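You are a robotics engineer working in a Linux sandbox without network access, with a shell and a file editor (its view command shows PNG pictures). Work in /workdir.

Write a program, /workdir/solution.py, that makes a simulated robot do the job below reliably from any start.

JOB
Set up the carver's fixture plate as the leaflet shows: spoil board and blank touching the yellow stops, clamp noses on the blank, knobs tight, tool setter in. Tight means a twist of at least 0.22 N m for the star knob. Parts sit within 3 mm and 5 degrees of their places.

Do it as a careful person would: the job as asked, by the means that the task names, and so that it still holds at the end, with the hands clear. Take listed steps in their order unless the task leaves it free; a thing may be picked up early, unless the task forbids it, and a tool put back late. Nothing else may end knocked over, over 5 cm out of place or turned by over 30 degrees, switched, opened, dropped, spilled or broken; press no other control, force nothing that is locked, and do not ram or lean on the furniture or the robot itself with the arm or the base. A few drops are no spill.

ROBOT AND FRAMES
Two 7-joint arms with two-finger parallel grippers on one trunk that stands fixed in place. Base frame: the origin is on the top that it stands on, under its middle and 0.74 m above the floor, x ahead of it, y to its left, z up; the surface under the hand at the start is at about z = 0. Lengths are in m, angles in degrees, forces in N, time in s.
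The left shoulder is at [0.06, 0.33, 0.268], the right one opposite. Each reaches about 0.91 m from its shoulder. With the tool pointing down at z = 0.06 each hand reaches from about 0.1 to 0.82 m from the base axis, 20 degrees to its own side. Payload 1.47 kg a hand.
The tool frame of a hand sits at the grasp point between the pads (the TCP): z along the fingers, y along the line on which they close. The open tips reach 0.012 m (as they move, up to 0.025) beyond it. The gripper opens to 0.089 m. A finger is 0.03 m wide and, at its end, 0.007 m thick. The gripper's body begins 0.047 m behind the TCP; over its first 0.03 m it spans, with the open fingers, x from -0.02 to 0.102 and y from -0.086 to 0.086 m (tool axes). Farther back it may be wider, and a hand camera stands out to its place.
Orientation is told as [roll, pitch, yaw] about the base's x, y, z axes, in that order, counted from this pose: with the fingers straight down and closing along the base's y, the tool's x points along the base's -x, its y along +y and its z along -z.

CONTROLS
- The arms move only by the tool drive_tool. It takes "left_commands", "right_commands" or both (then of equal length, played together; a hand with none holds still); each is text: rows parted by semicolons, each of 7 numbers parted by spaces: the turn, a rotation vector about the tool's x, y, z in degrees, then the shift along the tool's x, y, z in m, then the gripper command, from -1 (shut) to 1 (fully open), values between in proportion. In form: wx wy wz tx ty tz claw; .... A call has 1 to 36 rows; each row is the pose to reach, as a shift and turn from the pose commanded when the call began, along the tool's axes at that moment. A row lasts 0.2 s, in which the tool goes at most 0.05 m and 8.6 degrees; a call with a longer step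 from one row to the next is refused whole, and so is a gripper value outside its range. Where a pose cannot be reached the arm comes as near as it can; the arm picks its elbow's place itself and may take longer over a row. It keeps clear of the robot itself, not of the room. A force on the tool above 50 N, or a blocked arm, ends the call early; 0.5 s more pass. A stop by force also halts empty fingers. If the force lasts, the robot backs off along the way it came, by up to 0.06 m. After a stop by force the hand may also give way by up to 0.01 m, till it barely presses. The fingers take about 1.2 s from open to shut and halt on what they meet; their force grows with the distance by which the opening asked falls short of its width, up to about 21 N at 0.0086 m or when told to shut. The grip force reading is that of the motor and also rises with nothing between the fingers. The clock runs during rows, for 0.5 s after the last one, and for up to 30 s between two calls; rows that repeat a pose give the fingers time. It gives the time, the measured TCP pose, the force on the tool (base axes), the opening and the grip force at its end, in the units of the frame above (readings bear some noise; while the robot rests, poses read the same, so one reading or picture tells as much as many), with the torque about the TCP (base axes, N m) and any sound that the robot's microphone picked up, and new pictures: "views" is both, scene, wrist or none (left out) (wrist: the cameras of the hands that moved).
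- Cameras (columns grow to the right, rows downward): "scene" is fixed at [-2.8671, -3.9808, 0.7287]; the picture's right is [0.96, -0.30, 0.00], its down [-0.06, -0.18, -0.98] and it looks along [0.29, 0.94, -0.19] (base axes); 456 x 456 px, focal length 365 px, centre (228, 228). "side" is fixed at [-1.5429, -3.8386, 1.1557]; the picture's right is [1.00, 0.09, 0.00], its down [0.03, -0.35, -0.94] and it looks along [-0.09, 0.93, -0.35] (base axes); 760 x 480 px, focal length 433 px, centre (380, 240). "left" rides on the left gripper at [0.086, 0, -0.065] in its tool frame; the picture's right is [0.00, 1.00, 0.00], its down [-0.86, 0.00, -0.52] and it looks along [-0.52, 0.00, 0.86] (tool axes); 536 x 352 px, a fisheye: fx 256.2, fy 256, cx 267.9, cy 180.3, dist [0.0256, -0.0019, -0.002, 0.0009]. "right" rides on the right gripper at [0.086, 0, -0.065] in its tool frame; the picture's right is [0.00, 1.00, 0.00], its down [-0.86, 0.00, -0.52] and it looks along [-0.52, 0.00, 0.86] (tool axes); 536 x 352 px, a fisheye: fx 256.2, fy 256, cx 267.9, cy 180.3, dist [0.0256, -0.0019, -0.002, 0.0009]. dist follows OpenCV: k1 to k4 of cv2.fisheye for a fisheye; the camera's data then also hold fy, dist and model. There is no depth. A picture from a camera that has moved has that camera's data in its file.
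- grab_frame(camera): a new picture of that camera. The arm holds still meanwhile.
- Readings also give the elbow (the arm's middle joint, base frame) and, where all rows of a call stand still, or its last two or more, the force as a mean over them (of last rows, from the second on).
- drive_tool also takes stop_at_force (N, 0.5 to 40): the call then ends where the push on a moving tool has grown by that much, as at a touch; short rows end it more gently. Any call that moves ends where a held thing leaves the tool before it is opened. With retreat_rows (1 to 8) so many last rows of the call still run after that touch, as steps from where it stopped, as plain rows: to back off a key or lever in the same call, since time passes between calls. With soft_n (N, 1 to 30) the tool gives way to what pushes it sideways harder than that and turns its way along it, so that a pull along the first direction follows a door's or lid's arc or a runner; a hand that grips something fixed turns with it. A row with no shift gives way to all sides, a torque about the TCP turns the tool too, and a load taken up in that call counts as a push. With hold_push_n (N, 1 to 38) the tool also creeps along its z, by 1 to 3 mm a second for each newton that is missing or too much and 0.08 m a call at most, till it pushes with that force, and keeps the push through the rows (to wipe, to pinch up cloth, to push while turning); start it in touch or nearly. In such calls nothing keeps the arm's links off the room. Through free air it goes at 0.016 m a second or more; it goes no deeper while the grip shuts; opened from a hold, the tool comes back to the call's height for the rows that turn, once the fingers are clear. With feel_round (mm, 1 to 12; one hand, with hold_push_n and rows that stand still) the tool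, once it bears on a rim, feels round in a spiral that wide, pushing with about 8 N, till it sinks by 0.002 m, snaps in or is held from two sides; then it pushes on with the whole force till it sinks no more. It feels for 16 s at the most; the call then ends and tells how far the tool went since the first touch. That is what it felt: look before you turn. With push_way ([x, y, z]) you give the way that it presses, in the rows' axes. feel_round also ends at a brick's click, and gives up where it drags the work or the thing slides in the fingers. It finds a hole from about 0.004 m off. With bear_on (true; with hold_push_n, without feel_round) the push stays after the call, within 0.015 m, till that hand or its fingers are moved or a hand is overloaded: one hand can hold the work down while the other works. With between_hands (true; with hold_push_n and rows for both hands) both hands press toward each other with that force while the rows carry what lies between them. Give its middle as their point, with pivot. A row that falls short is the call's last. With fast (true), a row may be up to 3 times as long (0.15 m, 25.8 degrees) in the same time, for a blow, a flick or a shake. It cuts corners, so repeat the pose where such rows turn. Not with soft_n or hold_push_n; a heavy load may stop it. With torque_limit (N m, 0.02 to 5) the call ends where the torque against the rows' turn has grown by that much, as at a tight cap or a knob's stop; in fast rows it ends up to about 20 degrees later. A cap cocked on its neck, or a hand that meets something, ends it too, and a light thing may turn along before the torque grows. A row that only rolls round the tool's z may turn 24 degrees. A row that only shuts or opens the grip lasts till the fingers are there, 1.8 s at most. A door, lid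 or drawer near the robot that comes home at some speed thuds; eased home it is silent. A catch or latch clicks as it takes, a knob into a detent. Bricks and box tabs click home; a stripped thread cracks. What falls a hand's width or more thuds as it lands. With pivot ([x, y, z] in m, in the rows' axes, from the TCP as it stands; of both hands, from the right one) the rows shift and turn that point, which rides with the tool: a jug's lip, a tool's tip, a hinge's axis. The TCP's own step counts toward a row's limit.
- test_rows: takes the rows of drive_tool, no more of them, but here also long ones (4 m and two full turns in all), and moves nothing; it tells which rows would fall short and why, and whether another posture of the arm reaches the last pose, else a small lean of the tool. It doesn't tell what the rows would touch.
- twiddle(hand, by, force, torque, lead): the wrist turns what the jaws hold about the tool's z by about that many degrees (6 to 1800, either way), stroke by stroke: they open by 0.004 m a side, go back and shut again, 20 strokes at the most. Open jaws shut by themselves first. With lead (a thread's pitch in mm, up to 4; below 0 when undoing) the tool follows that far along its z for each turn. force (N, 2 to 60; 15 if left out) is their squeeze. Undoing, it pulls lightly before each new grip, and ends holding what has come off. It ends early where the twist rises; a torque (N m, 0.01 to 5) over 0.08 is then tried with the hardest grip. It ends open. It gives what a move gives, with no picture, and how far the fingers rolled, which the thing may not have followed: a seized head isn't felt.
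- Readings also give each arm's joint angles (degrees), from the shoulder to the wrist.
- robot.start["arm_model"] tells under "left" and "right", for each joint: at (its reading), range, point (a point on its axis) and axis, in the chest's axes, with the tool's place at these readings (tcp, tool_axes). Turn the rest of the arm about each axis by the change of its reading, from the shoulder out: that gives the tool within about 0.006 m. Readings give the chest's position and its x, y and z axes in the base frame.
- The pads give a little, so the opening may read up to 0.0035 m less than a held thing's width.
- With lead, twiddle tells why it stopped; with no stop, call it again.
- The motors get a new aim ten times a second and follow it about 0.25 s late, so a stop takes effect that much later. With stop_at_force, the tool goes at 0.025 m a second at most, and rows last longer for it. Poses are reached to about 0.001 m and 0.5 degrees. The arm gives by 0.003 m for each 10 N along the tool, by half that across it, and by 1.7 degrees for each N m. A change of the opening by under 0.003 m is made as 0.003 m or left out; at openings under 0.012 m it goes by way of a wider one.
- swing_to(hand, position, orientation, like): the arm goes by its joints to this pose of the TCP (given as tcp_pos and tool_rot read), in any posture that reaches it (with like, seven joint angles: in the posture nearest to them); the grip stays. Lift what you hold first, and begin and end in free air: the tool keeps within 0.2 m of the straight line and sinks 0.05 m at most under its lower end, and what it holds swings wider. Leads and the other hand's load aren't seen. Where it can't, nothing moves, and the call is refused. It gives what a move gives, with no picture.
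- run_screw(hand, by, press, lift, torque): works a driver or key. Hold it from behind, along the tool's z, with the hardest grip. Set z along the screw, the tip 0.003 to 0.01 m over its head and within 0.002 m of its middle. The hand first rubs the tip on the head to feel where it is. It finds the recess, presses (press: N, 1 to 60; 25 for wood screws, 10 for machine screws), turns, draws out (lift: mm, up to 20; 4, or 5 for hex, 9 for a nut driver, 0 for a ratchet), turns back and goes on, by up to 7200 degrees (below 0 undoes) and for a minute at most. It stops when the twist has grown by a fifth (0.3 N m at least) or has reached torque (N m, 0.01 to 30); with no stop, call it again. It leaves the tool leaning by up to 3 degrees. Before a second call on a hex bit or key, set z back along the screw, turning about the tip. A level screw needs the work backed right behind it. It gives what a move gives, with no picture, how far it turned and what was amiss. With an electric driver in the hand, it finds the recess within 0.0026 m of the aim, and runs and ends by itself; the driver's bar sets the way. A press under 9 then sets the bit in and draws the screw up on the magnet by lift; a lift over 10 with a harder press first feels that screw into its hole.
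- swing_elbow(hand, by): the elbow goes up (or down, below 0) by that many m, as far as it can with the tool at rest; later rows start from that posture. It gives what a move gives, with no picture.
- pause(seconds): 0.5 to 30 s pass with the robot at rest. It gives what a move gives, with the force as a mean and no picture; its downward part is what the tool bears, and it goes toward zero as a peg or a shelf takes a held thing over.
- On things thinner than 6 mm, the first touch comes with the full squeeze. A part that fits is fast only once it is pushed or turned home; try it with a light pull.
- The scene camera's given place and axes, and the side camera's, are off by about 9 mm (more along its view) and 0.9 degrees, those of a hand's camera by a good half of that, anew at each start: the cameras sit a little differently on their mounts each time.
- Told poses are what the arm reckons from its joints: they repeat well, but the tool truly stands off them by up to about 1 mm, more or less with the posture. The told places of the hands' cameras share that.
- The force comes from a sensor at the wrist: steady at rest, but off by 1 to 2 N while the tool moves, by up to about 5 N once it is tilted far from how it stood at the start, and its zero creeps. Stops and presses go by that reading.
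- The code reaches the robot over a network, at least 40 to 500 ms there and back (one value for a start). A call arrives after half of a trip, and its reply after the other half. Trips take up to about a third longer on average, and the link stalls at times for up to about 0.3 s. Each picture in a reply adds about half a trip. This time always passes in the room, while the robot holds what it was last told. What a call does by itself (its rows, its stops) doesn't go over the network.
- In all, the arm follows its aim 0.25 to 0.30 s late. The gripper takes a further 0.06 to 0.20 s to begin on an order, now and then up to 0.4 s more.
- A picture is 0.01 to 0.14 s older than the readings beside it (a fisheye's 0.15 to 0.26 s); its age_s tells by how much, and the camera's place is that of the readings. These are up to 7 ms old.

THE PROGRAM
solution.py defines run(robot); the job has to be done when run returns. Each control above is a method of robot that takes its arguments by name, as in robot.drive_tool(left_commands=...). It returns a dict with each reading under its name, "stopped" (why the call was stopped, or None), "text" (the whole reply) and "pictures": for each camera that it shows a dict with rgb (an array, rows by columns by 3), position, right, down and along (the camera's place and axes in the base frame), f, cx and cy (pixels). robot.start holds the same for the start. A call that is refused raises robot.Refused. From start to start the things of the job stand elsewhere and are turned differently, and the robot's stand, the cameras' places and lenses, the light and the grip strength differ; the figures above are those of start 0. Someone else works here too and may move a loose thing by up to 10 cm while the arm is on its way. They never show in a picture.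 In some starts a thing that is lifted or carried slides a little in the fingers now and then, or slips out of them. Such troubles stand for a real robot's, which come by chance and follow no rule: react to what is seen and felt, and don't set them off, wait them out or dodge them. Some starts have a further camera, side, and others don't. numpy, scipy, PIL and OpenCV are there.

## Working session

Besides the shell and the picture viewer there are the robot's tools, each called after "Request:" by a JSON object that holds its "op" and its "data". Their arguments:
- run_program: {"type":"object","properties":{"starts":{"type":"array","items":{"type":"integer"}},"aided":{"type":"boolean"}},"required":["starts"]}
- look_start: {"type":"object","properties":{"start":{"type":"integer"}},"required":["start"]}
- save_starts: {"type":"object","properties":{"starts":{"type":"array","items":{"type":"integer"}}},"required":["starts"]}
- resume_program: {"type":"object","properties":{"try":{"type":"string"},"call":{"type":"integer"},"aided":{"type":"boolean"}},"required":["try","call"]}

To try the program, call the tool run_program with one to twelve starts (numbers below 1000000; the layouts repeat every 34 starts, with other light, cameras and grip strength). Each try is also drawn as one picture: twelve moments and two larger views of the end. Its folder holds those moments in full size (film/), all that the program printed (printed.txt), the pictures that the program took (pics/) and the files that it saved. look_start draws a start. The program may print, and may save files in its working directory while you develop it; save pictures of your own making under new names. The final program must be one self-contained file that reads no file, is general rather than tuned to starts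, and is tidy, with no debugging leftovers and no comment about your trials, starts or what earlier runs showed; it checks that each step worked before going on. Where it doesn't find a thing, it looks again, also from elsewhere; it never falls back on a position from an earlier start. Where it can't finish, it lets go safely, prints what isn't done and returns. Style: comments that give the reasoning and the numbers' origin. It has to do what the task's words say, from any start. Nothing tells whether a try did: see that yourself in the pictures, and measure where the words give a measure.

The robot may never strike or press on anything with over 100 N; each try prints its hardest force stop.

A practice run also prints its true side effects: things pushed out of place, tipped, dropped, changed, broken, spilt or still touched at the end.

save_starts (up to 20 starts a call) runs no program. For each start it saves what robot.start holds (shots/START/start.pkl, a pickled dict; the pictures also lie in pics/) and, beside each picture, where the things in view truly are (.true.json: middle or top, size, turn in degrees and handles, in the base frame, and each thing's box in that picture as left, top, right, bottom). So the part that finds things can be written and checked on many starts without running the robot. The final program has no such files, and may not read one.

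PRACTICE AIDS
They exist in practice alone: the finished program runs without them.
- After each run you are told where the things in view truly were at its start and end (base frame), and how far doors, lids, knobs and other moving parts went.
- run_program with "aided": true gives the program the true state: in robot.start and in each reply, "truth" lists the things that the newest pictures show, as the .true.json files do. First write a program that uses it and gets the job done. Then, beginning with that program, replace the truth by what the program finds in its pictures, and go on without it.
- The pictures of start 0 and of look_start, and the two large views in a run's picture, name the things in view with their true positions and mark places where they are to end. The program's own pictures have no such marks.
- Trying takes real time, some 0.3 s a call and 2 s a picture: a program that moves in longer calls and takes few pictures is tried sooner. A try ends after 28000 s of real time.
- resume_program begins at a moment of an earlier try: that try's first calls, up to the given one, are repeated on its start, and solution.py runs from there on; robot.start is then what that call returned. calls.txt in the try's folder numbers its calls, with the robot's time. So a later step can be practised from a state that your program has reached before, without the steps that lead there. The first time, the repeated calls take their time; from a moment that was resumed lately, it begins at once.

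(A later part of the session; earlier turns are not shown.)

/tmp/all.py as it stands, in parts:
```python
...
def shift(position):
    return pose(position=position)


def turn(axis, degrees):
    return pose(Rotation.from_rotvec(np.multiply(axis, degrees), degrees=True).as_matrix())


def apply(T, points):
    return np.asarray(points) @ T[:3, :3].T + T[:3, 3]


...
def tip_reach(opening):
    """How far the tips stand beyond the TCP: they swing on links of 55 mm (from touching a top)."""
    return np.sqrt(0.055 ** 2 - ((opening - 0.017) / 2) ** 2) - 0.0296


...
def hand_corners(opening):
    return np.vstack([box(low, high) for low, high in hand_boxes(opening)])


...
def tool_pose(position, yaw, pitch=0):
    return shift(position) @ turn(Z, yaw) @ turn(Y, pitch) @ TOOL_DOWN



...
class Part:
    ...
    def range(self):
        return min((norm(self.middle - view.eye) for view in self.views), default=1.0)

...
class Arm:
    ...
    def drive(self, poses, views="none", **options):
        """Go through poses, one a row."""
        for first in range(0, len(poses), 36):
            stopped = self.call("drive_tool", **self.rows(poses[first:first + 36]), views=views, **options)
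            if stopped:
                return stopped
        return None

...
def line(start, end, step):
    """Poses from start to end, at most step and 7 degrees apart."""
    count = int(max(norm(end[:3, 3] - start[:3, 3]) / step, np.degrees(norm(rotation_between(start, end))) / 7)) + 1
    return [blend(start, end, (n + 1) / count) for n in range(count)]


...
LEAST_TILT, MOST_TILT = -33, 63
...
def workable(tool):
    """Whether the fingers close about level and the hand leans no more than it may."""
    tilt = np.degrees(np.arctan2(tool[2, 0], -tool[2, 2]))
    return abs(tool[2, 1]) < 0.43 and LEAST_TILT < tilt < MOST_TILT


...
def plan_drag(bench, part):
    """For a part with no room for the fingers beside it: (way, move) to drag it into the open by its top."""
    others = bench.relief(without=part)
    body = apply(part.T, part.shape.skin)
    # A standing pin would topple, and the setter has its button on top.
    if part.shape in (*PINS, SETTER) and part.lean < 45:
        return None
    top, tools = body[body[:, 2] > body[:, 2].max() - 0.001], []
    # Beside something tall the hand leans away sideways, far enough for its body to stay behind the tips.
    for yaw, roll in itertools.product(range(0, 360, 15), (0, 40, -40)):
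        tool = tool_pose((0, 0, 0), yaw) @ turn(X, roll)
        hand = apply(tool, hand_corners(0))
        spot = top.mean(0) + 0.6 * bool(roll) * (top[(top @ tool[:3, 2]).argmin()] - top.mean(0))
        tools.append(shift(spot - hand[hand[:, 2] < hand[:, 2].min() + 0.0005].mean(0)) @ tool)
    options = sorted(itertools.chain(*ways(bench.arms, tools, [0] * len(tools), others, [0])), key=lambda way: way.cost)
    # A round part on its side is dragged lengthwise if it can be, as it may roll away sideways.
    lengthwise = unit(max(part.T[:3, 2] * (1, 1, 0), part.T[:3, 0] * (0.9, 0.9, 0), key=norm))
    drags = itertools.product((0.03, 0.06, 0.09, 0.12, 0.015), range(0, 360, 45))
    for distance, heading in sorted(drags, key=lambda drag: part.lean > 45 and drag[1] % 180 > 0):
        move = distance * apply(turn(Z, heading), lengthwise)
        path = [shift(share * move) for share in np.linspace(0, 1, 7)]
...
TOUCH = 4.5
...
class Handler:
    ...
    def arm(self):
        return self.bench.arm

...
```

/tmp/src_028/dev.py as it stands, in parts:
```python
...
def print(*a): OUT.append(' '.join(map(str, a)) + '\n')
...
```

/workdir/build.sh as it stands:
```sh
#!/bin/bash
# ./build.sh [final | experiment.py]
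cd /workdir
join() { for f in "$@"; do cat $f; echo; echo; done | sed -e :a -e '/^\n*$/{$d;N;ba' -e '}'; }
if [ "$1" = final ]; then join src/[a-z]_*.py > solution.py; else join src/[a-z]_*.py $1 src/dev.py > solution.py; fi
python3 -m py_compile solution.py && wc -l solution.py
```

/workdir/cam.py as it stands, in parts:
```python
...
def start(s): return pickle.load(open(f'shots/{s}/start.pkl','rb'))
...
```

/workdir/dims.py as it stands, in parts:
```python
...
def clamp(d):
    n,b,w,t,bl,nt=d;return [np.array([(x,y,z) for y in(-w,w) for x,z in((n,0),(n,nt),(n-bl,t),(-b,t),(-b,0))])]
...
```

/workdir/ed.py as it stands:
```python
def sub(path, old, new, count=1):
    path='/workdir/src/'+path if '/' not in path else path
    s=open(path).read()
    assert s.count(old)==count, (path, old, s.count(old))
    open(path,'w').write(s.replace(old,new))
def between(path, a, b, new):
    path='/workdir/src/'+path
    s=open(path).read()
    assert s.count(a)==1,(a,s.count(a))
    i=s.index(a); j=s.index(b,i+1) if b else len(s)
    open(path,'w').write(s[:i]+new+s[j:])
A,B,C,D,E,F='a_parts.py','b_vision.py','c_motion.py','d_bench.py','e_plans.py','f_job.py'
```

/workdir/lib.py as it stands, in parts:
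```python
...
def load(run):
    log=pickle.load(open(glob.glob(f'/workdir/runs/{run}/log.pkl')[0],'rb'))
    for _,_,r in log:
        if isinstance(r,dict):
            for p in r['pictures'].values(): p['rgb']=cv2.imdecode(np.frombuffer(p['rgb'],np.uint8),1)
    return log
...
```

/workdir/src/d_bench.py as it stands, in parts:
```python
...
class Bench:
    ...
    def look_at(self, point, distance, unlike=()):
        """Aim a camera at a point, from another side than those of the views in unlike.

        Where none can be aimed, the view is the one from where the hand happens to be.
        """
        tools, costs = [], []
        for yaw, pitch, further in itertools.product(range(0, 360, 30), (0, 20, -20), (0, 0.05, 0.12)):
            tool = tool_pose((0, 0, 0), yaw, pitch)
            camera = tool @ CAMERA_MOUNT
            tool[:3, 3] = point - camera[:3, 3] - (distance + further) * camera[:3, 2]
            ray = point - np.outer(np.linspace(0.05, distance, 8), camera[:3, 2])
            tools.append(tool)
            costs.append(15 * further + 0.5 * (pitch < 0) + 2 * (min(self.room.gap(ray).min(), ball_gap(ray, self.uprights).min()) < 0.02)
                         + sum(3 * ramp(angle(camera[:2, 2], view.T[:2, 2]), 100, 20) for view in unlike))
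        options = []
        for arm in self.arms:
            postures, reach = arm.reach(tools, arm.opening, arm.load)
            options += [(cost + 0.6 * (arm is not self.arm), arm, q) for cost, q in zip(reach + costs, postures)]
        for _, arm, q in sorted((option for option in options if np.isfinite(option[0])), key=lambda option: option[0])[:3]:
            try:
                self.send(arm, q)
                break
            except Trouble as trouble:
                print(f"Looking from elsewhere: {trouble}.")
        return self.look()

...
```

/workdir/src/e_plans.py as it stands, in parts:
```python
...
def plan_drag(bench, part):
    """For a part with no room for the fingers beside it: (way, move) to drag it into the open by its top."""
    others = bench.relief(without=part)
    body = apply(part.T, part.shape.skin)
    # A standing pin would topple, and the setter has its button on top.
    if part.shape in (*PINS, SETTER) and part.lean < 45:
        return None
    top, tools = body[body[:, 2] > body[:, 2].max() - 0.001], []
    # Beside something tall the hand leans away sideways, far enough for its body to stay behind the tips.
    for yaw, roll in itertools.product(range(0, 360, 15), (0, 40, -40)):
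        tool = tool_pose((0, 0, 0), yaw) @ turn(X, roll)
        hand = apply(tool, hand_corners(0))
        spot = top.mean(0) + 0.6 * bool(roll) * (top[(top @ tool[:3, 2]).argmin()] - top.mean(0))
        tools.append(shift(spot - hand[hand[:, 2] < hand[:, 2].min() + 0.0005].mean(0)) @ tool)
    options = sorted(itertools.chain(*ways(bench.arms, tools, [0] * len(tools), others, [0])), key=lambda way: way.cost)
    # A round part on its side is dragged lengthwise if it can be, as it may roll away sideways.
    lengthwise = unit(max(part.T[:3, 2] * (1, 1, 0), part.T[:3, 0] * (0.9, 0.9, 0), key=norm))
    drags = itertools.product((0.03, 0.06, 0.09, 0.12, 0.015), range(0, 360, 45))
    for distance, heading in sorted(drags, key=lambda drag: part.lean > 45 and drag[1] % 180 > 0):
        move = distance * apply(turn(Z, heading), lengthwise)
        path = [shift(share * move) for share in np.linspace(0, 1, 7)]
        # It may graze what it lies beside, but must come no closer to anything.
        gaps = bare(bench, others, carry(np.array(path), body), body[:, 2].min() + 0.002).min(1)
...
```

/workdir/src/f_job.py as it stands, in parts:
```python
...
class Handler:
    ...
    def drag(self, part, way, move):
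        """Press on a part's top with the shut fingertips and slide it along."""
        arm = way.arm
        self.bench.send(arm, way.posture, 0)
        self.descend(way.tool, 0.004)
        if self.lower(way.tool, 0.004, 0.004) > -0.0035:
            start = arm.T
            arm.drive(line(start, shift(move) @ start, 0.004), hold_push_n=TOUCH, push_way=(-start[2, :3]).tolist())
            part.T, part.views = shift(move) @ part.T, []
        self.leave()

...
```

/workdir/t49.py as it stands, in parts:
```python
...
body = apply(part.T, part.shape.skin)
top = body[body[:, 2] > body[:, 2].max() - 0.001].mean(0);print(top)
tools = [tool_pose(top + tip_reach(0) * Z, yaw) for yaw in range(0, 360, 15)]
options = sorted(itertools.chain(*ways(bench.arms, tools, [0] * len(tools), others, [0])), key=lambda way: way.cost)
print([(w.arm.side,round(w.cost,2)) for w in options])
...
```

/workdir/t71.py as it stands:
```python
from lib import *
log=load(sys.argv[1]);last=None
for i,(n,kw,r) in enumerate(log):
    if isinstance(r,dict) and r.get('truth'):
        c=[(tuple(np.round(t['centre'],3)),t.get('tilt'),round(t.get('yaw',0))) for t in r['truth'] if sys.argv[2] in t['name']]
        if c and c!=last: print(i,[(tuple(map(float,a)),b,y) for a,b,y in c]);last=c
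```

```bash
cd /workdir && python3 - <<'E'
from ed import *
sub(F,'''            arm.drive(line(start, shift(move) @ start, 0.004), hold_push_n=TOUCH, push_way=(-start[2, :3]).tolist())''','''            # The push needs a second to build up.
            arm.drive([start] * 5 + line(start, shift(move) @ start, 0.004), hold_push_n=TOUCH, push_way=(-start[2, :3]).tolist())''')
E
./build.sh x_resume.py
```

```text
2401 solution.py
```

Request:
{"op": "resume_program", "data": {"try": "027_start9", "call": 108, "aided": true}}

```text
start 9: the program ran to its end; ended at 671 s after 205 calls; force stops 0; side effects: none; picture: runs/029_start9/film.png
truly, at the start (base frame, m): yellow stop middle [0.282, 0.478, 0.018], turned -88.0 degrees; red heel post middle [0.365, 0.526, 0.021], turned 118.0 degrees; blue strap clamp middle [0.473, 0.059, 0.005], turned -3.0 degrees; yellow stop middle [0.096, 0.123, 0.018], turned -95.0 degrees; red heel post middle [0.114, 0.259, 0.021], turned -60.0 degrees; blue strap clamp middle [0.427, -0.242, 0.005], turned 66.0 degrees; yellow stop middle [0.552, 0.37, 0.018], turned 87.0 degrees; red heel post middle [0.199, 0.298, 0.021], turned -155.0 degrees; blue strap clamp middle [0.126, -0.077, 0.005], turned 94.0 degrees; spoil board middle [0.272, 0.352, 0.005], turned -88.0 degrees; thick carving blank middle [0.354, 0.385, 0.009], turned -87.0 degrees; green tool setter middle [0.444, -0.085, 0.016], turned 160.0 degrees; star knob middle [0.224, -0.108, 0.012], turned -46.0 degrees; star knob middle [0.364, -0.126, 0.012], turned 165.0 degrees; star knob middle [0.163, -0.198, 0.012], turned 75.0 degrees; drilled post block middle [0.453, 0.373, 0.01], turned -90.0 degrees
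truly, at the end (base frame, m): yellow stop middle [0.333, 0.196, 0.023], turned -163.0 degrees; red heel post middle [0.365, 0.526, 0.021], turned 118.0 degrees; blue strap clamp middle [0.473, 0.059, 0.005], turned -3.0 degrees; yellow stop middle [0.369, 0.148, 0.023], turned -95.0 degrees; red heel post middle [0.114, 0.259, 0.021], turned -60.0 degrees; blue strap clamp middle [0.427, -0.242, 0.005], turned 66.0 degrees; yellow stop middle [0.611, 0.318, 0.008], turned 25.0 degrees; red heel post middle [0.199, 0.298, 0.021], turned -155.0 degrees; blue strap clamp middle [0.126, -0.077, 0.005], turned 94.0 degrees; spoil board middle [0.272, 0.352, 0.005], turned -88.0 degrees; thick carving blank middle [0.354, 0.385, 0.009], turned -87.0 degrees; green tool setter middle [0.444, -0.085, 0.016], turned 160.0 degrees; star knob middle [0.224, -0.108, 0.012], turned -46.0 degrees; star knob middle [0.364, -0.126, 0.012], turned 165.0 degrees; star knob middle [0.163, -0.198, 0.012], turned 75.0 degrees
yellow stop: no hand can get at it.
yellow stop: it had to be dragged into the open.
yellow stop: it had to be dragged into the open.
yellow stop: it had to be dragged into the open.
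yellow stop: it had to be dragged into the open.
yellow stop: it had to be dragged into the open.
yellow stop: no hand can get at it.
yellow stop: no hand can get at it.
yellow stop: no hand can get at it.
yellow stop: no hand can get at it.
yellow stop: it had to be dragged into the open.
yellow stop: no hand can get at it.
yellow stop: no hand can get at it.
yellow stop: no hand can get at it.
Giving up: the yellow stop could not be put in its place.
Not done: yellow stop.
calls 206 cpu 109
```

```bash
cd /workdir && export OMP_NUM_THREADS=1 && python3 - <<'E'
from lib import *
log=load('029_start9')
for i,(n,kw,r) in enumerate(log):
    if 'hold_push_n' in kw:
        s='left' if 'left_commands' in kw else 'right'
        for j in (i-1,i):
            x=log[j][2];print(j,s,x[s+'_tcp_pos'],x[s+'_tool_rot'],x[s+'_force'],x['stopped'] and x['stopped'][:30])
        print([ (k,v) for k,v in r.items() if k not in ('text','pictures','truth') and not k.startswith(('left','right','chest'))])
E
python3 t71.py 029_start9 "yellow stop" | grep -o "^[0-9]* \|((0\.[56].*" | paste -sd' ' | cut -c1-1500; ls runs | grep -v "^02[3-9]" | tr '\n' ' ' | cut -c1-1500
```

```text
25 left [0.6025, 0.3477, 0.0375] [40.1, 0.5, 180.0] [-0.5, 0.1, 3.8] None
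26 left [0.5922, 0.3767, 0.0265] [40.0, 0.4, -180.0] [0.6, 0.1, 0.1] None
[('stopped', None), ('time_s', 269.6), ('head pan, tilt', [7.5, 62.4])]
41 left [0.6032, 0.3479, 0.0373] [40.2, 0.1, 179.6] [0.3, 0.0, 0.5] stopped in row 9 (left hand): 
42 left [0.5936, 0.3763, 0.0277] [40.1, 0.1, 179.6] [0.7, -0.4, 0.0] None
[('stopped', None), ('time_s', 306.9), ('head pan, tilt', [7.5, 62.4])]
56 left [0.6026, 0.3463, 0.0373] [40.1, 0.3, 179.8] [-0.3, -0.1, 4.1] None
57 left [0.5918, 0.3745, 0.0275] [40.0, 0.2, 179.8] [0.2, 0.1, -0.2] None
[('stopped', None), ('time_s', 341.7), ('head pan, tilt', [7.5, 62.4])]
72 left [0.602, 0.3439, 0.0374] [40.2, 0.2, -179.9] [0.4, 0.1, 0.5] stopped in row 9 (left hand): 
73 left [0.5911, 0.3717, 0.0275] [40.2, 0.2, -179.8] [0.5, -0.2, 0.1] None
[('stopped', None), ('time_s', 379.3), ('head pan, tilt', [7.5, 62.4])]
88 left [0.6083, 0.3435, 0.0372] [40.0, 0.5, 179.9] [-0.1, -0.2, 3.7] None
89 left [0.5969, 0.3714, 0.0267] [40.0, 0.3, 180.0] [0.2, -0.3, -0.5] None
[('stopped', None), ('time_s', 416.5), ('head pan, tilt', [7.5, 62.4])]
140 left [0.6068, 0.3421, 0.0372] [39.9, 0.1, -179.8] [-0.4, 0.1, 2.8] None
141 left [0.5936, 0.3694, 0.027] [39.9, 0.0, -179.8] [0.1, 0.6, -0.3] None
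[('stopped', None), ('time_s', 544.2), ('head pan, tilt', [7.5, 62.4])]
0  ((0.604, 0.325, 0.008), 90, 18)] 3  ((0.604, 0.325, 0.008), 90, 18)] 5  ((0.604, 0.325, 0.008), 90, 18)] 11  ((0.604, 0.325, 0.008), 90, 18)] 15  ((0.604, 0.325, 0.008), 90, 18)] 25  ((0.604, 0.325, 0.008), 90, 19)] 26  ((0.606, 0.325, 0.008), 90, 20)] 41  ((0.607, 0.325, 0.008), 90, 20)] 42  ((0.605, 0.323, 0.008), 90, 19)] 46  ((0.605, 0.323, 0.008), 90, 19)] 48  ((0.605, 0.323, 0.008), 90, 19)] 57  ((0.605, 0.321, 0.008), 90, 21)] 72  ((0.606, 0.321, 0.008), 90, 21)] 73  ((0.611, 0.321, 0.008), 90, 23)] 89  ((0.61, 0.319, 0.008), 90, 25)] 93  ((0.61, 0.319, 0.008), 90, 25)] 96  ((0.61, 0.319, 0.008), 90, 25)] 107  112  ((0.61, 0.319, 0.008), 90, 25)] 117  122  ((0.61, 0.319, 0.008), 90, 25)] 127  132  ((0.61, 0.319, 0.008), 90, 25)] 140  ((0.611, 0.319, 0.008), 90, 24)] 141  ((0.611, 0.318, 0.008), 90, 25)] 153  159  161  164  ((0.611, 0.318, 0.008), 90, 25)] 170  178  ((0.611, 0.318, 0.008), 90, 25)] 182  185  191  ((0.611, 0.318, 0.008), 90, 25)] 195  199  ((0.611, 0.318, 0.008), 90, 25)]
003_start0 004_start0 005_start0 006_start0 007_start0 007_start23 007_start9 008_start16 009_start2 010_start13 010_start4 011_start5 012_start4 013_start13 013_start4 013_start5 013_start7 014_start1 014_start13 014_start3 014_start5 014_start6 014_start7 014_start8 014_start9 015_start7 016_start0 016_start13 016_start24 016_start27 016_start3 016_start9 017_start13 017_start2 017_start24 017_start27 018_start2 018_start27 019_start2 019_start24 020_start10 020_start11 020_start12 020_start14 020_start15 020_start17 020_start18 020_start19 020_start2 020_start20 020_start21 020_start27 021_start10 021_start11 021_start12 021_start15 022_start10 022_start11 022_start13 022_start15 
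```

```bash
cd /workdir && python3 mk_resume.py 027_start8 13 14 && ./build.sh x_resume.py
```

```text
2401 solution.py
```

Request:
{"op": "resume_program", "data": {"try": "027_start8", "call": 679, "aided": true}}

```text
start 8: the program ran to its end; ended at 2494 s after 439 calls; force stops 0; side effects: none; picture: runs/030_start8/film.png
truly, at the start (base frame, m): yellow stop middle [0.159, 0.202, 0.018], turned 51.0 degrees; red heel post middle [0.339, 0.407, 0.021], turned -87.0 degrees; blue strap clamp middle [0.181, -0.409, 0.005], turned 140.0 degrees; yellow stop middle [0.463, 0.459, 0.018], turned 124.0 degrees; red heel post middle [0.537, 0.378, 0.011], turned -8.0 degrees; blue strap clamp middle [0.361, -0.495, 0.005], turned -49.0 degrees; yellow stop middle [0.466, 0.389, 0.018], turned -129.0 degrees; red heel post middle [0.18, 0.152, 0.021], turned 96.0 degrees; blue strap clamp middle [0.394, -0.213, 0.005], turned -53.0 degrees; spoil board middle [0.267, 0.266, 0.005], turned -90.0 degrees; thick carving blank middle [0.38, 0.278, 0.009], turned -109.0 degrees; green tool setter middle [0.349, -0.32, 0.016], turned -35.0 degrees; star knob middle [0.297, -0.227, 0.012], turned 36.0 degrees; star knob middle [0.457, -0.312, 0.012], turned 107.0 degrees; star knob middle [0.14, -0.208, 0.012], turned -55.0 degrees; leaflet middle [0.609, -0.108, 0.133], turned -87.0 degrees
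truly, at the end (base frame, m): yellow stop middle [0.37, 0.048, 0.023], turned 33.0 degrees; blue strap clamp middle [0.193, -0.42, 0.005], turned 149.0 degrees; yellow stop middle [0.37, -0.052, 0.023], turned 3.0 degrees; red heel post middle [0.245, 0.046, 0.026], turned -18.0 degrees; blue strap clamp middle [0.392, -0.002, 0.051], turned 90.0 degrees; red heel post middle [0.189, 0.194, 0.011], turned 177.0 degrees; blue strap clamp middle [0.341, -0.462, 0.005], turned 90.0 degrees; thick carving blank middle [0.334, -0.001, 0.037], turned -90.0 degrees; green tool setter middle [0.349, -0.32, 0.016], turned -35.0 degrees; star knob middle [0.283, -0.05, 0.067], turned 9.0 degrees; star knob middle [0.383, -0.002, 0.067], turned -116.0 degrees; star knob middle [0.283, 0.046, 0.067], turned 99.0 degrees
star knob: no hand can get at it.
star knob: it had to be dragged into the open.
star knob: it had to be dragged into the open.
star knob: it had to be dragged into the open.
star knob: it had to be dragged into the open.
star knob: it had to be dragged into the open.
star knob: it had to be dragged into the open.
star knob: no hand can get at it.
star knob: it had to be dragged into the open.
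The strap clamp is not in its place.
strap clamp: it lies the other way up.
[184] REFUSED swing_to it found no way there; nothing moved
Giving up: the strap clamp could not be put in its place.
Not done: strap clamp.
calls 440 cpu 92
```

View /workdir/runs/030_start8/film.png

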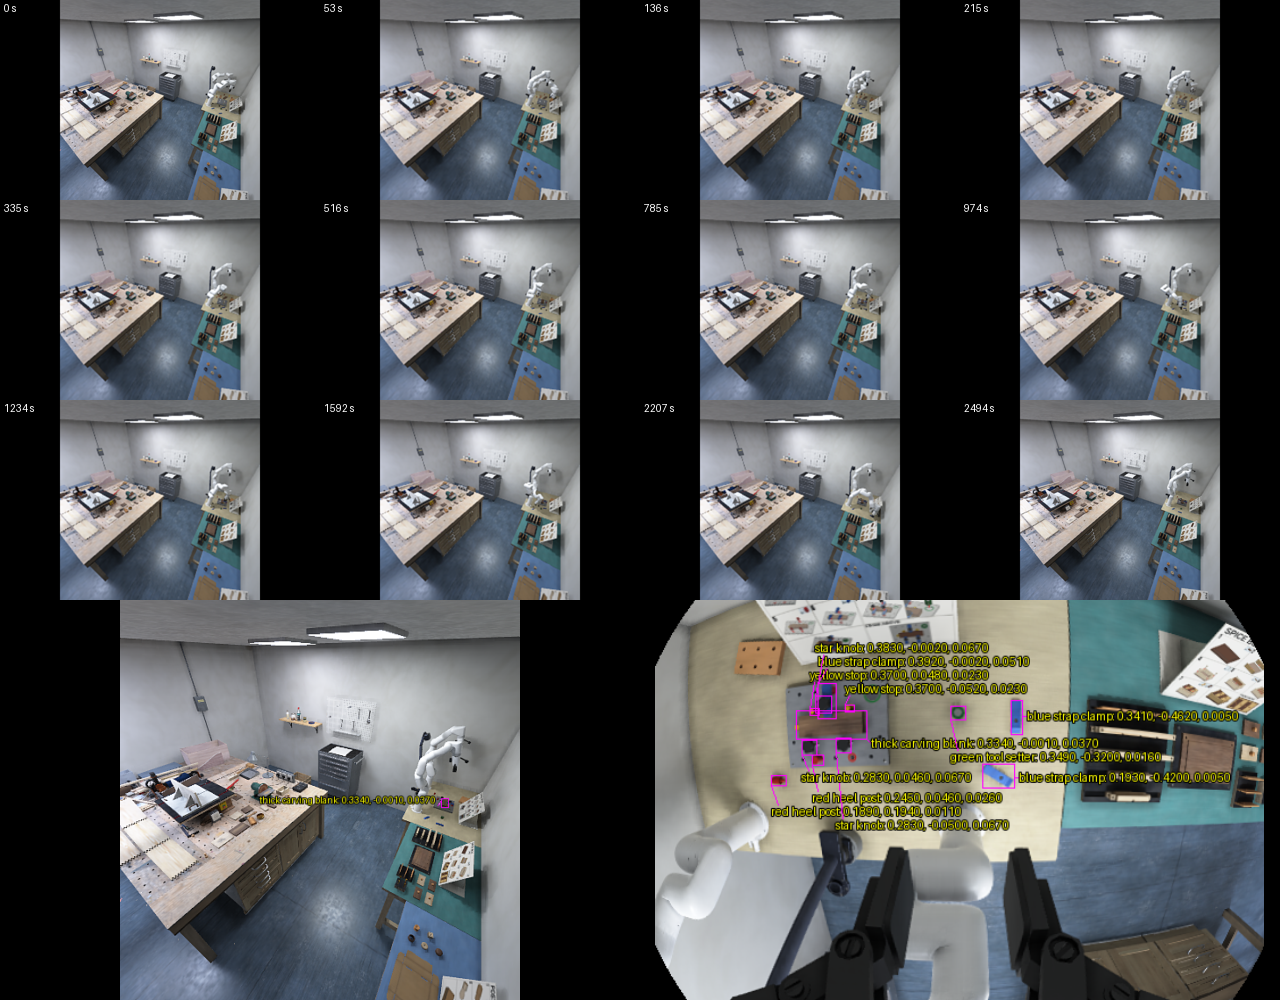

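```bash
cd /workdir && export OMP_NUM_THREADS=1 && grep -v "check" runs/030_start8/dev.txt | cut -c1-150 | head -60; python3 t71.py 030_start8 "star knob" | cut -c1-150 | awk '{k=$2$3$4$5; if(k!=p)print; p=k}' | head -30
```

```text
[3] surveyed; missing {}
star knob: no hand can get at it.
[7] drag [ 0.185 -0.342  0.014] [ 0.02  -0.022  0.   ]
star knob: it had to be dragged into the open.
[20] drag [ 0.185 -0.356  0.014] [ 0.019 -0.024  0.   ]
star knob: it had to be dragged into the open.
[33] drag [ 0.181 -0.357  0.013] [ 0.017 -0.024  0.   ]
star knob: it had to be dragged into the open.
[46] drag [ 0.179 -0.357  0.013] [ 0.017 -0.025  0.   ]
star knob: it had to be dragged into the open.
[59] drag [ 0.176 -0.358  0.014] [ 0.015 -0.026  0.   ]
star knob: it had to be dragged into the open.
[72] drag [ 0.177 -0.361  0.014] [ 0.06 -0.    0.  ]
star knob: it had to be dragged into the open.
star knob: no hand can get at it.
[92] drag [ 0.182 -0.367  0.014] [ 0.028 -0.01   0.   ]
star knob: it had to be dragged into the open.
[123] grip star knob right tilt 29 open 0.0336 at [ 0.188 -0.366  0.014] fit [ 0.697  0.024 -0.053] 0.2911 0.94 0.88726586 q [9, -49, -77, 174, -38, 5
[128] in hand [ 0.341  0.037 -0.099] -0.0225 0.2626 0.2523 
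[131] lay by -0.4743 [ 0.189 -0.366  0.014]
[143] grip star knob right tilt 0 open 0.0321 at [0.381 0.238 0.012] fit [-0.217  0.037  0.025] 0.1229 0.88 0.5765776 q [57, 49, 5, 78, -5, 53, 11]
[147] in hand [-0.076  0.073  0.089] -1.0 0.0803 0.08 
[147] plate [-0.044 -0.149  0.091]
[150] knob on stud [0.22 0.6  7.03] [-0.2  1.3  0.7]
[151] twiddle [ 0.32 -0.5   3.93] 900.0 None [3, -11, 50, 149, 13, 39, 117]
[152] twiddle [ 0.62 -0.4   1.03] 1800.0 None [1, -11, 52, 150, 14, 39, 117]
[153] twiddle [ 0.72 -0.3   0.43] 2004.0 the twist at the wrist rose to the torque asked for [7, -10, 46, 150, 12, 38, 104]
The strap clamp is not in its place.
[166] grip strap clamp right tilt 0 open 0.0239 at [ 0.424 -0.241  0.005] fit [-2.27  0.04  0.09] 0.1466 0.88 0.9678353 q [9, 8, 5, 147, -2, 25, -11]
[166]    way up 0.1466 -0.0869 [0. 0. 1.] TRUE err [-1.1  0.5  0.1] lean 0/180
strap clamp: it lies the other way up.
[180] grip strap clamp right tilt 30 open 0.0239 at [ 0.424 -0.241  0.005] fit [0.122 0.194 0.118] 0.0524 0.97 0.9552624 q [7, 20, 9, 126, -9, 64, -4]
[180]    way up 0.0524 0.5035 [ 0.  0. -1.] TRUE err [-0.6  0.   0.1] lean 180/180
[184] REFUSED swing_to it found no way there; nothing moved
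[189] in hand [0.05  0.097 0.359] -0.1923 0.0553 0.0448 
[192] lay by -2.21 [ 0.424 -0.241  0.005]
[215] grip strap clamp right tilt 60 open 0.0239 at [ 0.48  -0.502  0.041] fit [-0.038  0.281  0.006] 0.0227 0.85 0.6688476 q [-85, 64, 54, 94, 0, 80,
[215]    way up 0.0227 0.1264 [ 1.  0. -0.] TRUE err [0.  0.5 0. ] lean 90/90
[220] in hand [-0.181  0.116  0.148] -0.0245 0.0258 0.0254 
[223] lay by -2.02 [ 0.48  -0.503  0.041]
[235] grip strap clamp right tilt 0 open 0.0239 at [ 0.419 -0.502  0.005] fit [1.24 0.11 0.01] 0.0282 0.89 0.9600168 q [-21, 11, -4, 143, 3, 26, 3]
[235]    way up 0.0282 0.1409 [0. 0. 1.] TRUE err [-1.4  0.4  0.2] lean 0/0
[239] in hand [0.042 0.033 0.487] 0.0407 0.0115 0.0102 
[242] lay by 0.3078 [ 0.419 -0.502  0.005]
[254] grip strap clamp right tilt 0 open 0.0239 at [ 0.54  -0.502  0.005] fit [ 0.79  0.19 -0.03] 0.029 0.88 0.90395445 q [-20, 27, 1, 118, -1, 36, -1
[254]    way up 0.029 0.1307 [ 0. -0.  1.] TRUE err [-1.  -0.3  0. ] lean 0/0
[258] in hand [-0.262 -0.023  0.633] 0.0792 0.0101 0.0073 
[261] lay by -0.1996 [ 0.54  -0.502  0.005]
[271] grip strap clamp right tilt 0 open 0.0239 at [ 0.581 -0.483  0.005] fit [0.125 0.126 0.036] 0.028 0.88 0.95817304 q [-12, 32, -5, 109, 4, 39, 11
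[271]    way up 0.028 0.2635 [0. 0. 1.] TRUE err [-0.2  0.3  0.1] lean 0/0
[275] in hand [-0.331  0.007  0.289] 0.2896 0.0081 0.0062 
[278] lay by 0.1676 [ 0.581 -0.483  0.005]
[290] grip strap clamp right tilt 0 open 0.0239 at [ 0.52  -0.463  0.005] fit [-0.444  0.143  0.079] 0.0318 0.89 0.9584052 q [-11, 22, -6, 125, 4, 33,
[290]    way up 0.0318 0.2079 [-0.  0.  1.] TRUE err [ 0.3 -0.6  0. ] lean 0/0
[294] in hand [-0.362  0.031  0.154] 0.4586 0.0183 0.0143 
[297] lay by 0.3821 [ 0.52  -0.463  0.005]
[309] grip strap clamp right tilt 0 open 0.0239 at [ 0.381 -0.222  0.005] fit [-0.82  0.26 -0.03] 0.0225 0.89 0.96137685 q [11, 3, 7, 154, -1, 24, 19]
[309]    way up 0.0225 0.1746 [-0.  0.  1.] TRUE err [ 0.2 -0.8  0. ] lean 0/0
[314] in hand [-0.417 -0.056 -0.132] 0.5213 0.0138 0.0083 
[317] lay by -0.0314 [ 0.381 -0.221  0.005]
0 [((0.185, -0.342, 0.014), 51, 85), ((0.383, -0.002, 0.067), 0, -116), ((0.283, 0.046, 0.067), 0, 99)]
13 [((0.186, -0.356, 0.014), 47, 75), ((0.383, -0.002, 0.067), 0, -116), ((0.283, 0.046, 0.067), 0, 99)]
14 [((0.184, -0.356, 0.014), 51, 81), ((0.383, -0.002, 0.067), 0, -116), ((0.283, 0.046, 0.067), 0, 99)]
25 [((0.183, -0.356, 0.014), 51, 81), ((0.383, -0.002, 0.067), 0, -116), ((0.283, 0.046, 0.067), 0, 99)]
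26 [((0.181, -0.357, 0.014), 51, 77), ((0.383, -0.002, 0.067), 0, -116), ((0.283, 0.046, 0.067), 0, 99)]
39 [((0.179, -0.358, 0.014), 51, 76), ((0.383, -0.002, 0.067), 0, -116), ((0.283, 0.046, 0.067), 0, 99)]
51 [((0.179, -0.358, 0.014), 50, 76), ((0.383, -0.002, 0.067), 0, -116), ((0.283, 0.046, 0.067), 0, 99)]
52 [((0.175, -0.359, 0.014), 51, 73), ((0.383, -0.002, 0.067), 0, -116), ((0.283, 0.046, 0.067), 0, 99)]
65 [((0.178, -0.363, 0.014), 47, 49), ((0.383, -0.002, 0.067), 0, -116), ((0.283, 0.046, 0.067), 0, 99)]
78 [((0.182, -0.367, 0.014), 51, 29), ((0.383, -0.002, 0.067), 0, -116), ((0.283, 0.046, 0.067), 0, 99)]
98 [((0.189, -0.367, 0.014), 45, 25), ((0.383, -0.002, 0.067), 0, -116), ((0.283, 0.046, 0.067), 0, 99)]
124 [((0.189, -0.367, 0.029), 45, 25), ((0.383, -0.002, 0.067), 0, -116)]
125 [((0.189, -0.367, 0.119), 45, 25), ((0.383, -0.002, 0.067), 0, -116)]
126 [((0.457, -0.322, 0.222), 11, 88), ((0.383, -0.002, 0.067), 0, -116)]
127 [((0.379, 0.237, 0.117), 1, 172), ((0.383, -0.002, 0.067), 0, -116)]
128 [((0.38, 0.238, 0.117), 1, 172), ((0.283, 0.046, 0.067), 0, 99)]
130 [((0.38, 0.238, 0.018), 1, 172), ((0.283, 0.046, 0.067), 0, 99)]
131 [((0.381, 0.238, 0.012), 1, 172), ((0.283, 0.046, 0.067), 0, 99)]
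132 [((0.38, 0.238, 0.012), 0, 172), ((0.283, 0.046, 0.067), 0, 99)]
144 [((0.38, 0.237, 0.026), 0, 172)]
145 [((0.38, 0.238, 0.117), 0, 172)]
146 [((0.283, -0.051, 0.117), 0, -135)]
149 [((0.283, -0.051, 0.077), 1, -135), ((0.383, -0.002, 0.067), 0, -116), ((0.283, 0.046, 0.067), 0, 99)]
150 [((0.283, -0.05, 0.074), 0, -135), ((0.383, -0.002, 0.067), 0, -116), ((0.283, 0.046, 0.067), 0, 99)]
151 [((0.283, -0.05, 0.071), 0, 44), ((0.383, -0.002, 0.067), 0, -116), ((0.283, 0.046, 0.067), 0, 99)]
152 [((0.283, -0.05, 0.068), 0, -136), ((0.383, -0.002, 0.067), 0, -116), ((0.283, 0.046, 0.067), 0, 99)]
153 [((0.283, -0.05, 0.067), 0, 9), ((0.383, -0.002, 0.067), 0, -116), ((0.283, 0.046, 0.067), 0, 99)]
```

```bash
cd /workdir && export OMP_NUM_THREADS=1 && python3 - <<'E'
from ed import *
between(E,'''    # Beside something tall the hand leans''','''        hand = apply(tool, hand_corners(0))''','''    # Beside something tall the hand leans far away from it, and touches the top's near end with the pads' corner.
    for yaw, pitch in itertools.product(range(0, 360, 15), (0, MOST_TILT)):
        tool = tool_pose((0, 0, 0), yaw) @ turn(Y, -pitch)
''')
sub(E,'bool(roll)','bool(pitch)')
E
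python3 - <<'E'
from lib import *
t=tool_pose((0,0,0),0)@turn(Y,-63);print(np.degrees(np.arctan2(t[2,0],-t[2,2])),workable(tool_pose((0,0,0),0)@turn(Y,-60)))
E
python3 t65.py l9 k8 k8b w7b k1
```

```text
-63.0 False
BAD l9 !![0.605 0.323 0.008]l90 8s
BAD k8 !![ 0.156 -0.317  0.012]l0 5s
BAD k8b !![ 0.156 -0.317  0.012]l180 13s
BAD w7b !![0.715 0.268 0.011]l90 8s
BAD k1 !![ 0.15  -0.294  0.016]l90 9s
```

```bash
cd /workdir && export OMP_NUM_THREADS=1 && python3 - <<'E'
from ed import *
sub(E,'''tool_pose((0, 0, 0), yaw) @ turn(Y, -pitch)''','''tool_pose((0, 0, 0), yaw, pitch)''')
E
python3 t65.py l9 k8 k8b w7b k1;python3 mk_resume.py 027_start9 2 3 && ./build.sh x_resume.py
```

```text
ok  l9 DRAG stoL30> stoR 7s
ok  k8 DRAG knoL15> knoR 3s
ok  k8b DRAG knoL30>f9 knoL30>f8 knoL 15s
ok  w7b DRAG posL45>(2.3) posL30> posL 9s
ok  k1 DRAG knoR30> knoR60>f5 knoR 10s
2401 solution.py
```

Request:
{"op": "resume_program", "data": {"try": "027_start9", "call": 108, "aided": true}}

```text
start 9: the program ran to its end; ended at 706 s after 202 calls; force stops 0; side effects: none; picture: runs/031_start9/film.png
truly, at the start (base frame, m): yellow stop middle [0.282, 0.478, 0.018], turned -88.0 degrees; red heel post middle [0.365, 0.526, 0.021], turned 118.0 degrees; blue strap clamp middle [0.473, 0.059, 0.005], turned -3.0 degrees; yellow stop middle [0.096, 0.123, 0.018], turned -95.0 degrees; red heel post middle [0.114, 0.259, 0.021], turned -60.0 degrees; blue strap clamp middle [0.427, -0.242, 0.005], turned 66.0 degrees; yellow stop middle [0.552, 0.37, 0.018], turned 87.0 degrees; red heel post middle [0.199, 0.298, 0.021], turned -155.0 degrees; blue strap clamp middle [0.126, -0.077, 0.005], turned 94.0 degrees; spoil board middle [0.272, 0.352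, 0.005], turned -88.0 degrees; thick carving blank middle [0.354, 0.385, 0.009], turned -87.0 degrees; green tool setter middle [0.444, -0.085, 0.016], turned 160.0 degrees; star knob middle [0.224, -0.108, 0.012], turned -46.0 degrees; star knob middle [0.364, -0.126, 0.012], turned 165.0 degrees; star knob middle [0.163, -0.198, 0.012], turned 75.0 degrees; drilled post block middle [0.453, 0.373, 0.01], turned -90.0 degrees
truly, at the end (base frame, m): yellow stop middle [0.333, 0.196, 0.023], turned -163.0 degrees; red heel post middle [0.365, 0.526, 0.021], turned 118.0 degrees; blue strap clamp middle [0.473, 0.059, 0.005], turned -3.0 degrees; yellow stop middle [0.369, 0.148, 0.023], turned -95.0 degrees; red heel post middle [0.114, 0.259, 0.021], turned -60.0 degrees; blue strap clamp middle [0.427, -0.242, 0.005], turned 66.0 degrees; red heel post middle [0.199, 0.298, 0.021], turned -155.0 degrees; blue strap clamp middle [0.126, -0.077, 0.005], turned 94.0 degrees; spoil board middle [0.272, 0.352, 0.005], turned -88.0 degrees; thick carving blank middle [0.354, 0.385, 0.009], turned -87.0 degrees; green tool setter middle [0.444, -0.085, 0.016], turned 160.0 degrees; star knob middle [0.224, -0.108, 0.012], turned -46.0 degrees; star knob middle [0.364, -0.126, 0.012], turned 165.0 degrees; star knob middle [0.163, -0.198, 0.012], turned 75.0 degrees
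yellow stop: no hand can get at it.
yellow stop: it had to be dragged into the open.
yellow stop: it had to be dragged into the open.
yellow stop: it had to be dragged into the open.
yellow stop: it had to be dragged into the open.
yellow stop: it had to be dragged into the open.
yellow stop: no hand can get at it.
yellow stop: no hand can get at it.
yellow stop: no hand can get at it.
yellow stop: no hand can get at it.
yellow stop: no hand can get at it.
yellow stop: no hand can get at it.
yellow stop: no hand can get at it.
yellow stop: no hand can get at it.
Giving up: the yellow stop could not be put in its place.
Not done: yellow stop.
calls 203 cpu 121
```

```bash
cd /workdir && export OMP_NUM_THREADS=1 && cat > t74.py <<'E'
from lib import *
log=load(sys.argv[1])
def tr(r):return [(t['centre'],t['tilt'],t['yaw']) for t in r.get('truth',[]) if sys.argv[2] in t['name'] and t['centre'][2]<.02 and t['tilt']>20]
for i,(n,kw,r) in enumerate(log):
    if 'hold_push_n' in kw:
        s='left' if 'left_commands' in kw else 'right'
        for j in (i-2,i-1,i,i+1):
            x=log[j][2];print(j,s,x[s+'_tcp_pos'],x[s+'_tool_rot'],x[s+'_force'],x['stopped'] and x['stopped'][:20],tr(x))
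E
python3 t74.py 031_start9 "yellow stop"; grep "] drag" runs/031_start9/dev.txt; python3 t74.py 018_start2 "" | head -8; python3 t74.py 018_start27 "" | head -8
```

```text
24 left [0.6014, 0.3519, 0.0453] [0.1, 62.7, 90.0] [0.5, 0.0, 0.0] None [([0.604, 0.325, 0.008], 90, 18.0)]
25 left [0.6019, 0.352, 0.04] [0.0, 63.2, 89.9] [0.2, -0.1, 0.5] stopped in row 9 (le [([0.604, 0.324, 0.008], 90, 19.0)]
26 left [0.5917, 0.3797, 0.0297] [-0.1, 63.2, 89.9] [0.8, 0.0, -0.2] None [([0.604, 0.323, 0.008], 90, 17.0)]
27 left [0.5917, 0.379, 0.1303] [0.0, 63.0, 90.1] [0.3, 0.0, -0.5] None [([0.604, 0.323, 0.008], 90, 17.0)]
40 left [0.6015, 0.3497, 0.0456] [-0.3, 63.3, 89.7] [0.8, -0.1, 0.2] None [([0.604, 0.323, 0.008], 90, 17.0)]
41 left [0.6018, 0.3496, 0.0399] [0.9, 62.9, 90.8] [0.5, -0.1, 0.7] stopped in row 9 (le [([0.604, 0.323, 0.008], 90, 17.0)]
42 left [0.5929, 0.3795, 0.0307] [0.8, 62.8, 90.8] [0.1, 0.2, 0.0] None [([0.604, 0.321, 0.008], 90, 17.0)]
43 left [0.5917, 0.3792, 0.1305] [1.0, 62.8, 90.9] [0.4, -0.1, -0.3] None [([0.604, 0.321, 0.008], 90, 17.0)]
57 left [0.6055, 0.3494, 0.0449] [0.3, 62.6, 74.9] [0.6, 0.1, -0.2] None [([0.604, 0.321, 0.008], 90, 17.0)]
58 left [0.6061, 0.3481, 0.0401] [-0.2, 63.1, 75.0] [0.3, 0.3, 0.6] stopped in row 8 (le [([0.605, 0.321, 0.008], 90, 17.0)]
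59 left [0.598, 0.377, 0.0294] [-0.2, 63.0, 75.0] [0.6, 0.2, 0.1] None [([0.604, 0.32, 0.008], 90, 15.0)]
60 left [0.5977, 0.3768, 0.1306] [0.2, 63.1, 75.3] [0.3, 0.0, -0.2] None [([0.604, 0.32, 0.008], 90, 15.0)]
74 left [0.6058, 0.3479, 0.0453] [0.5, 62.7, 75.4] [0.4, 0.4, -0.4] None [([0.604, 0.32, 0.008], 90, 15.0)]
75 left [0.6065, 0.3466, 0.0401] [0.1, 63.2, 75.1] [0.4, 0.0, 0.7] stopped in row 8 (le [([0.604, 0.32, 0.008], 90, 15.0)]
76 left [0.5988, 0.3758, 0.0305] [0.1, 63.2, 75.1] [0.2, 0.1, 0.1] None [([0.604, 0.319, 0.008], 90, 14.0)]
77 left [0.5984, 0.376, 0.1297] [-0.1, 63.0, 75.1] [0.3, 0.3, -0.3] None [([0.604, 0.319, 0.008], 90, 14.0)]
91 left [0.6055, 0.3468, 0.045] [0.4, 63.0, 75.4] [0.2, 0.6, -0.4] None [([0.604, 0.319, 0.008], 90, 14.0)]
92 left [0.607, 0.3474, 0.04] [-0.6, 62.9, 74.5] [0.1, 0.0, 0.5] stopped in row 9 (le [([0.604, 0.32, 0.008], 90, 14.0)]
93 left [0.5985, 0.3768, 0.0293] [-0.7, 62.8, 74.5] [0.6, 0.3, -0.3] None [([0.604, 0.318, 0.008], 90, 13.0)]
94 left [0.5991, 0.3767, 0.1304] [-0.6, 62.7, 74.6] [0.7, 0.5, -0.7] None [([0.604, 0.318, 0.008], 90, 13.0)]
[19] drag [0.604 0.324 0.008] [-0.01   0.028  0.   ]
[35] drag [0.604 0.322 0.008] [-0.009  0.029  0.   ]
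[51] drag [0.604 0.32  0.008] [-0.008  0.029  0.   ]
[69] drag [0.604 0.319 0.008] [-0.007  0.029  0.   ]
[86] drag [0.604 0.319 0.008] [-0.008  0.029  0.   ]
43 left [0.2196, -0.1562, 0.0391] [0.3, -0.2, 0.1] [-0.1, 0.1, 0.2] None [([0.295, 0.356, 0.008], 90, 57.0)]
44 left [0.2193, -0.1563, 0.0329] [-0.4, 0.0, -0.4] [-0.2, 1.6, 4.1] None [([0.295, 0.356, 0.008], 90, 57.0)]
45 left [0.2455, -0.1694, 0.0329] [-0.4, 0.0, -0.5] [-1.9, 1.4, 4.8] None [([0.295, 0.356, 0.008], 90, 57.0)]
46 left [0.2456, -0.1691, 0.1275] [-0.5, -0.1, -0.4] [0.0, 0.2, -0.1] None [([0.295, 0.356, 0.008], 90, 57.0)]
57 left [0.1551, 0.5099, 0.0391] [0.0, 0.0, -29.9] [0.0, 0.1, 0.1] None [([0.295, 0.356, 0.008], 90, 57.0)]
58 left [0.1557, 0.509, 0.0339] [0.0, 0.0, -30.4] [0.3, 0.2, 0.9] stopped in row 8 (le [([0.295, 0.356, 0.008], 90, 57.0)]
59 left [0.179, 0.5274, 0.0339] [0.0, 0.2, -30.3] [-2.1, -0.8, 4.1] None [([0.295, 0.356, 0.008], 90, 57.0)]
60 left [0.1801, 0.5279, 0.1287] [0.2, 0.0, -30.4] [0.1, -0.2, -0.2] None [([0.295, 0.356, 0.008], 90, 57.0)]
51 left [0.233, -0.2335, 0.0394] [-0.2, -0.2, 60.0] [0.5, 0.0, 0.6] None []
52 left [0.2325, -0.2341, 0.0343] [0.2, 0.0, 60.0] [0.2, 0.1, 1.3] stopped in row 9 (le []
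53 left [0.2117, -0.214, 0.0342] [-0.2, 0.2, 60.0] [1.6, -1.4, 5.5] None []
54 left [0.2109, -0.2122, 0.1266] [0.0, 0.2, 60.0] [0.1, 0.2, 0.3] None []
66 right [0.2332, -0.4993, 0.0523] [-0.1, 0.1, -134.9] [-0.1, -0.1, 0.1] None [([0.343, 0.163, 0.008], 90, -4.0)]
67 right [0.2336, -0.4991, 0.0478] [0.3, -0.2, -134.9] [-0.2, 0.0, 0.6] stopped in row 7 (ri [([0.343, 0.163, 0.008], 90, -4.0)]
68 right [0.2636, -0.4943, 0.0478] [0.3, -0.3, -134.9] [-1.9, -0.7, 5.9] None [([0.343, 0.163, 0.008], 90, -4.0)]
69 right [0.2628, -0.4937, 0.1285] [0.4, -0.2, -134.8] [0.1, 0.1, -0.2] None [([0.343, 0.163, 0.008], 90, -4.0)]
```

```bash
cd /workdir && export OMP_NUM_THREADS=1 && python3 - <<'E'
from ed import *
between(E,'''    top, tools = body[body''','''    options = sorted(itertools.chain''','''    top = body[body[:, 2] > body[:, 2].max() - 0.001].mean(0)
    tools = [tool_pose(top + tip_reach(0) * Z, yaw) for yaw in range(0, 360, 15)]
''')
sub(F,'''            # The push needs a second to build up.
            arm.drive([start] * 5 + line(start, shift(move) @ start, 0.004), hold_push_n=TOUCH, push_way=(-start[2, :3]).tolist())''','''            # The push needs a second to build up.
            arm.drive([start] * 5 + line(start, shift(move) @ start, 0.004), hold_push_n=TOUCH)''')
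E
diff -r /tmp/src_028 src | grep -c '^[<>]'
./build.sh; cat fin.py
```

```text
92
2373 solution.py
# last known truth of fitted parts relative to nominal: python3 fin.py runs...
import sys,glob,pickle,numpy as np
NOM={'yellow stop':[(0,.0982),(.0362,.05),(.0362,-.05)],'red heel post':[(.088,0),(-.088,.048),(-.088,-.048)],'blue strap clamp':[(.059,0),(-.059,.048),(-.059,-.048)],'star knob':[(.05,0),(-.05,.048),(-.05,-.048)],'spoil board':[(0,0)],'thick carving blank':[(0,0)],'green tool setter':[(.07,-.108)]}
for pat in sys.argv[1:]:
  for f in sorted(glob.glob(f'/workdir/runs/{pat}/log.pkl')):
    log=pickle.load(open(f,'rb'));P=pickle.load(open(f.replace('log.pkl','bench.pkl'),'rb'))['plate'][:2,3];last={}
    for i,(n,kw,r) in enumerate(log):
        for t in (r.get('truth',[]) if isinstance(r,dict) else []):
            for k,xy in enumerate(NOM.get(t['name'],[])):
                if np.hypot(*(np.array(t['centre'][:2])-P-xy))<.012 and t['centre'][2]<.08:last[t['name'],k]=t
    K=[last[k]['centre'][:2]-np.array(NOM[k[0]][k[1]]) for k in last if 'knob' in k[0] or 'setter' in k[0] or 'post' in k[0]]
    if not K:K=[P]
    P=np.mean(K,0);out=f.split('/')[-2].ljust(12)
    for (nm,k),t in sorted(last.items(),key=lambda x:(list(NOM).index(x[0][0]),x[0][1])):
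        d=(np.array(t['centre'][:2])-P-NOM[nm][k])*1000
        if nm[0] in 'yr':out+=f" {nm[0]}{t['tilt']}"
        elif 'bo' in nm or 'blank' in nm or 'clamp' in nm:out+=f" {nm.split()[-1][:3]}({d[0]:.1f},{d[1]:.1f},{abs(t['yaw'])-90:.0f}{'' if not t['tilt'] else ' t%d'%t['tilt']})"
        else:out+=f" {nm.split()[-1][0]}{t['centre'][2]*1000:.0f}{'' if not t['tilt'] else 't%d'%t['tilt']}"
    print(out)
```

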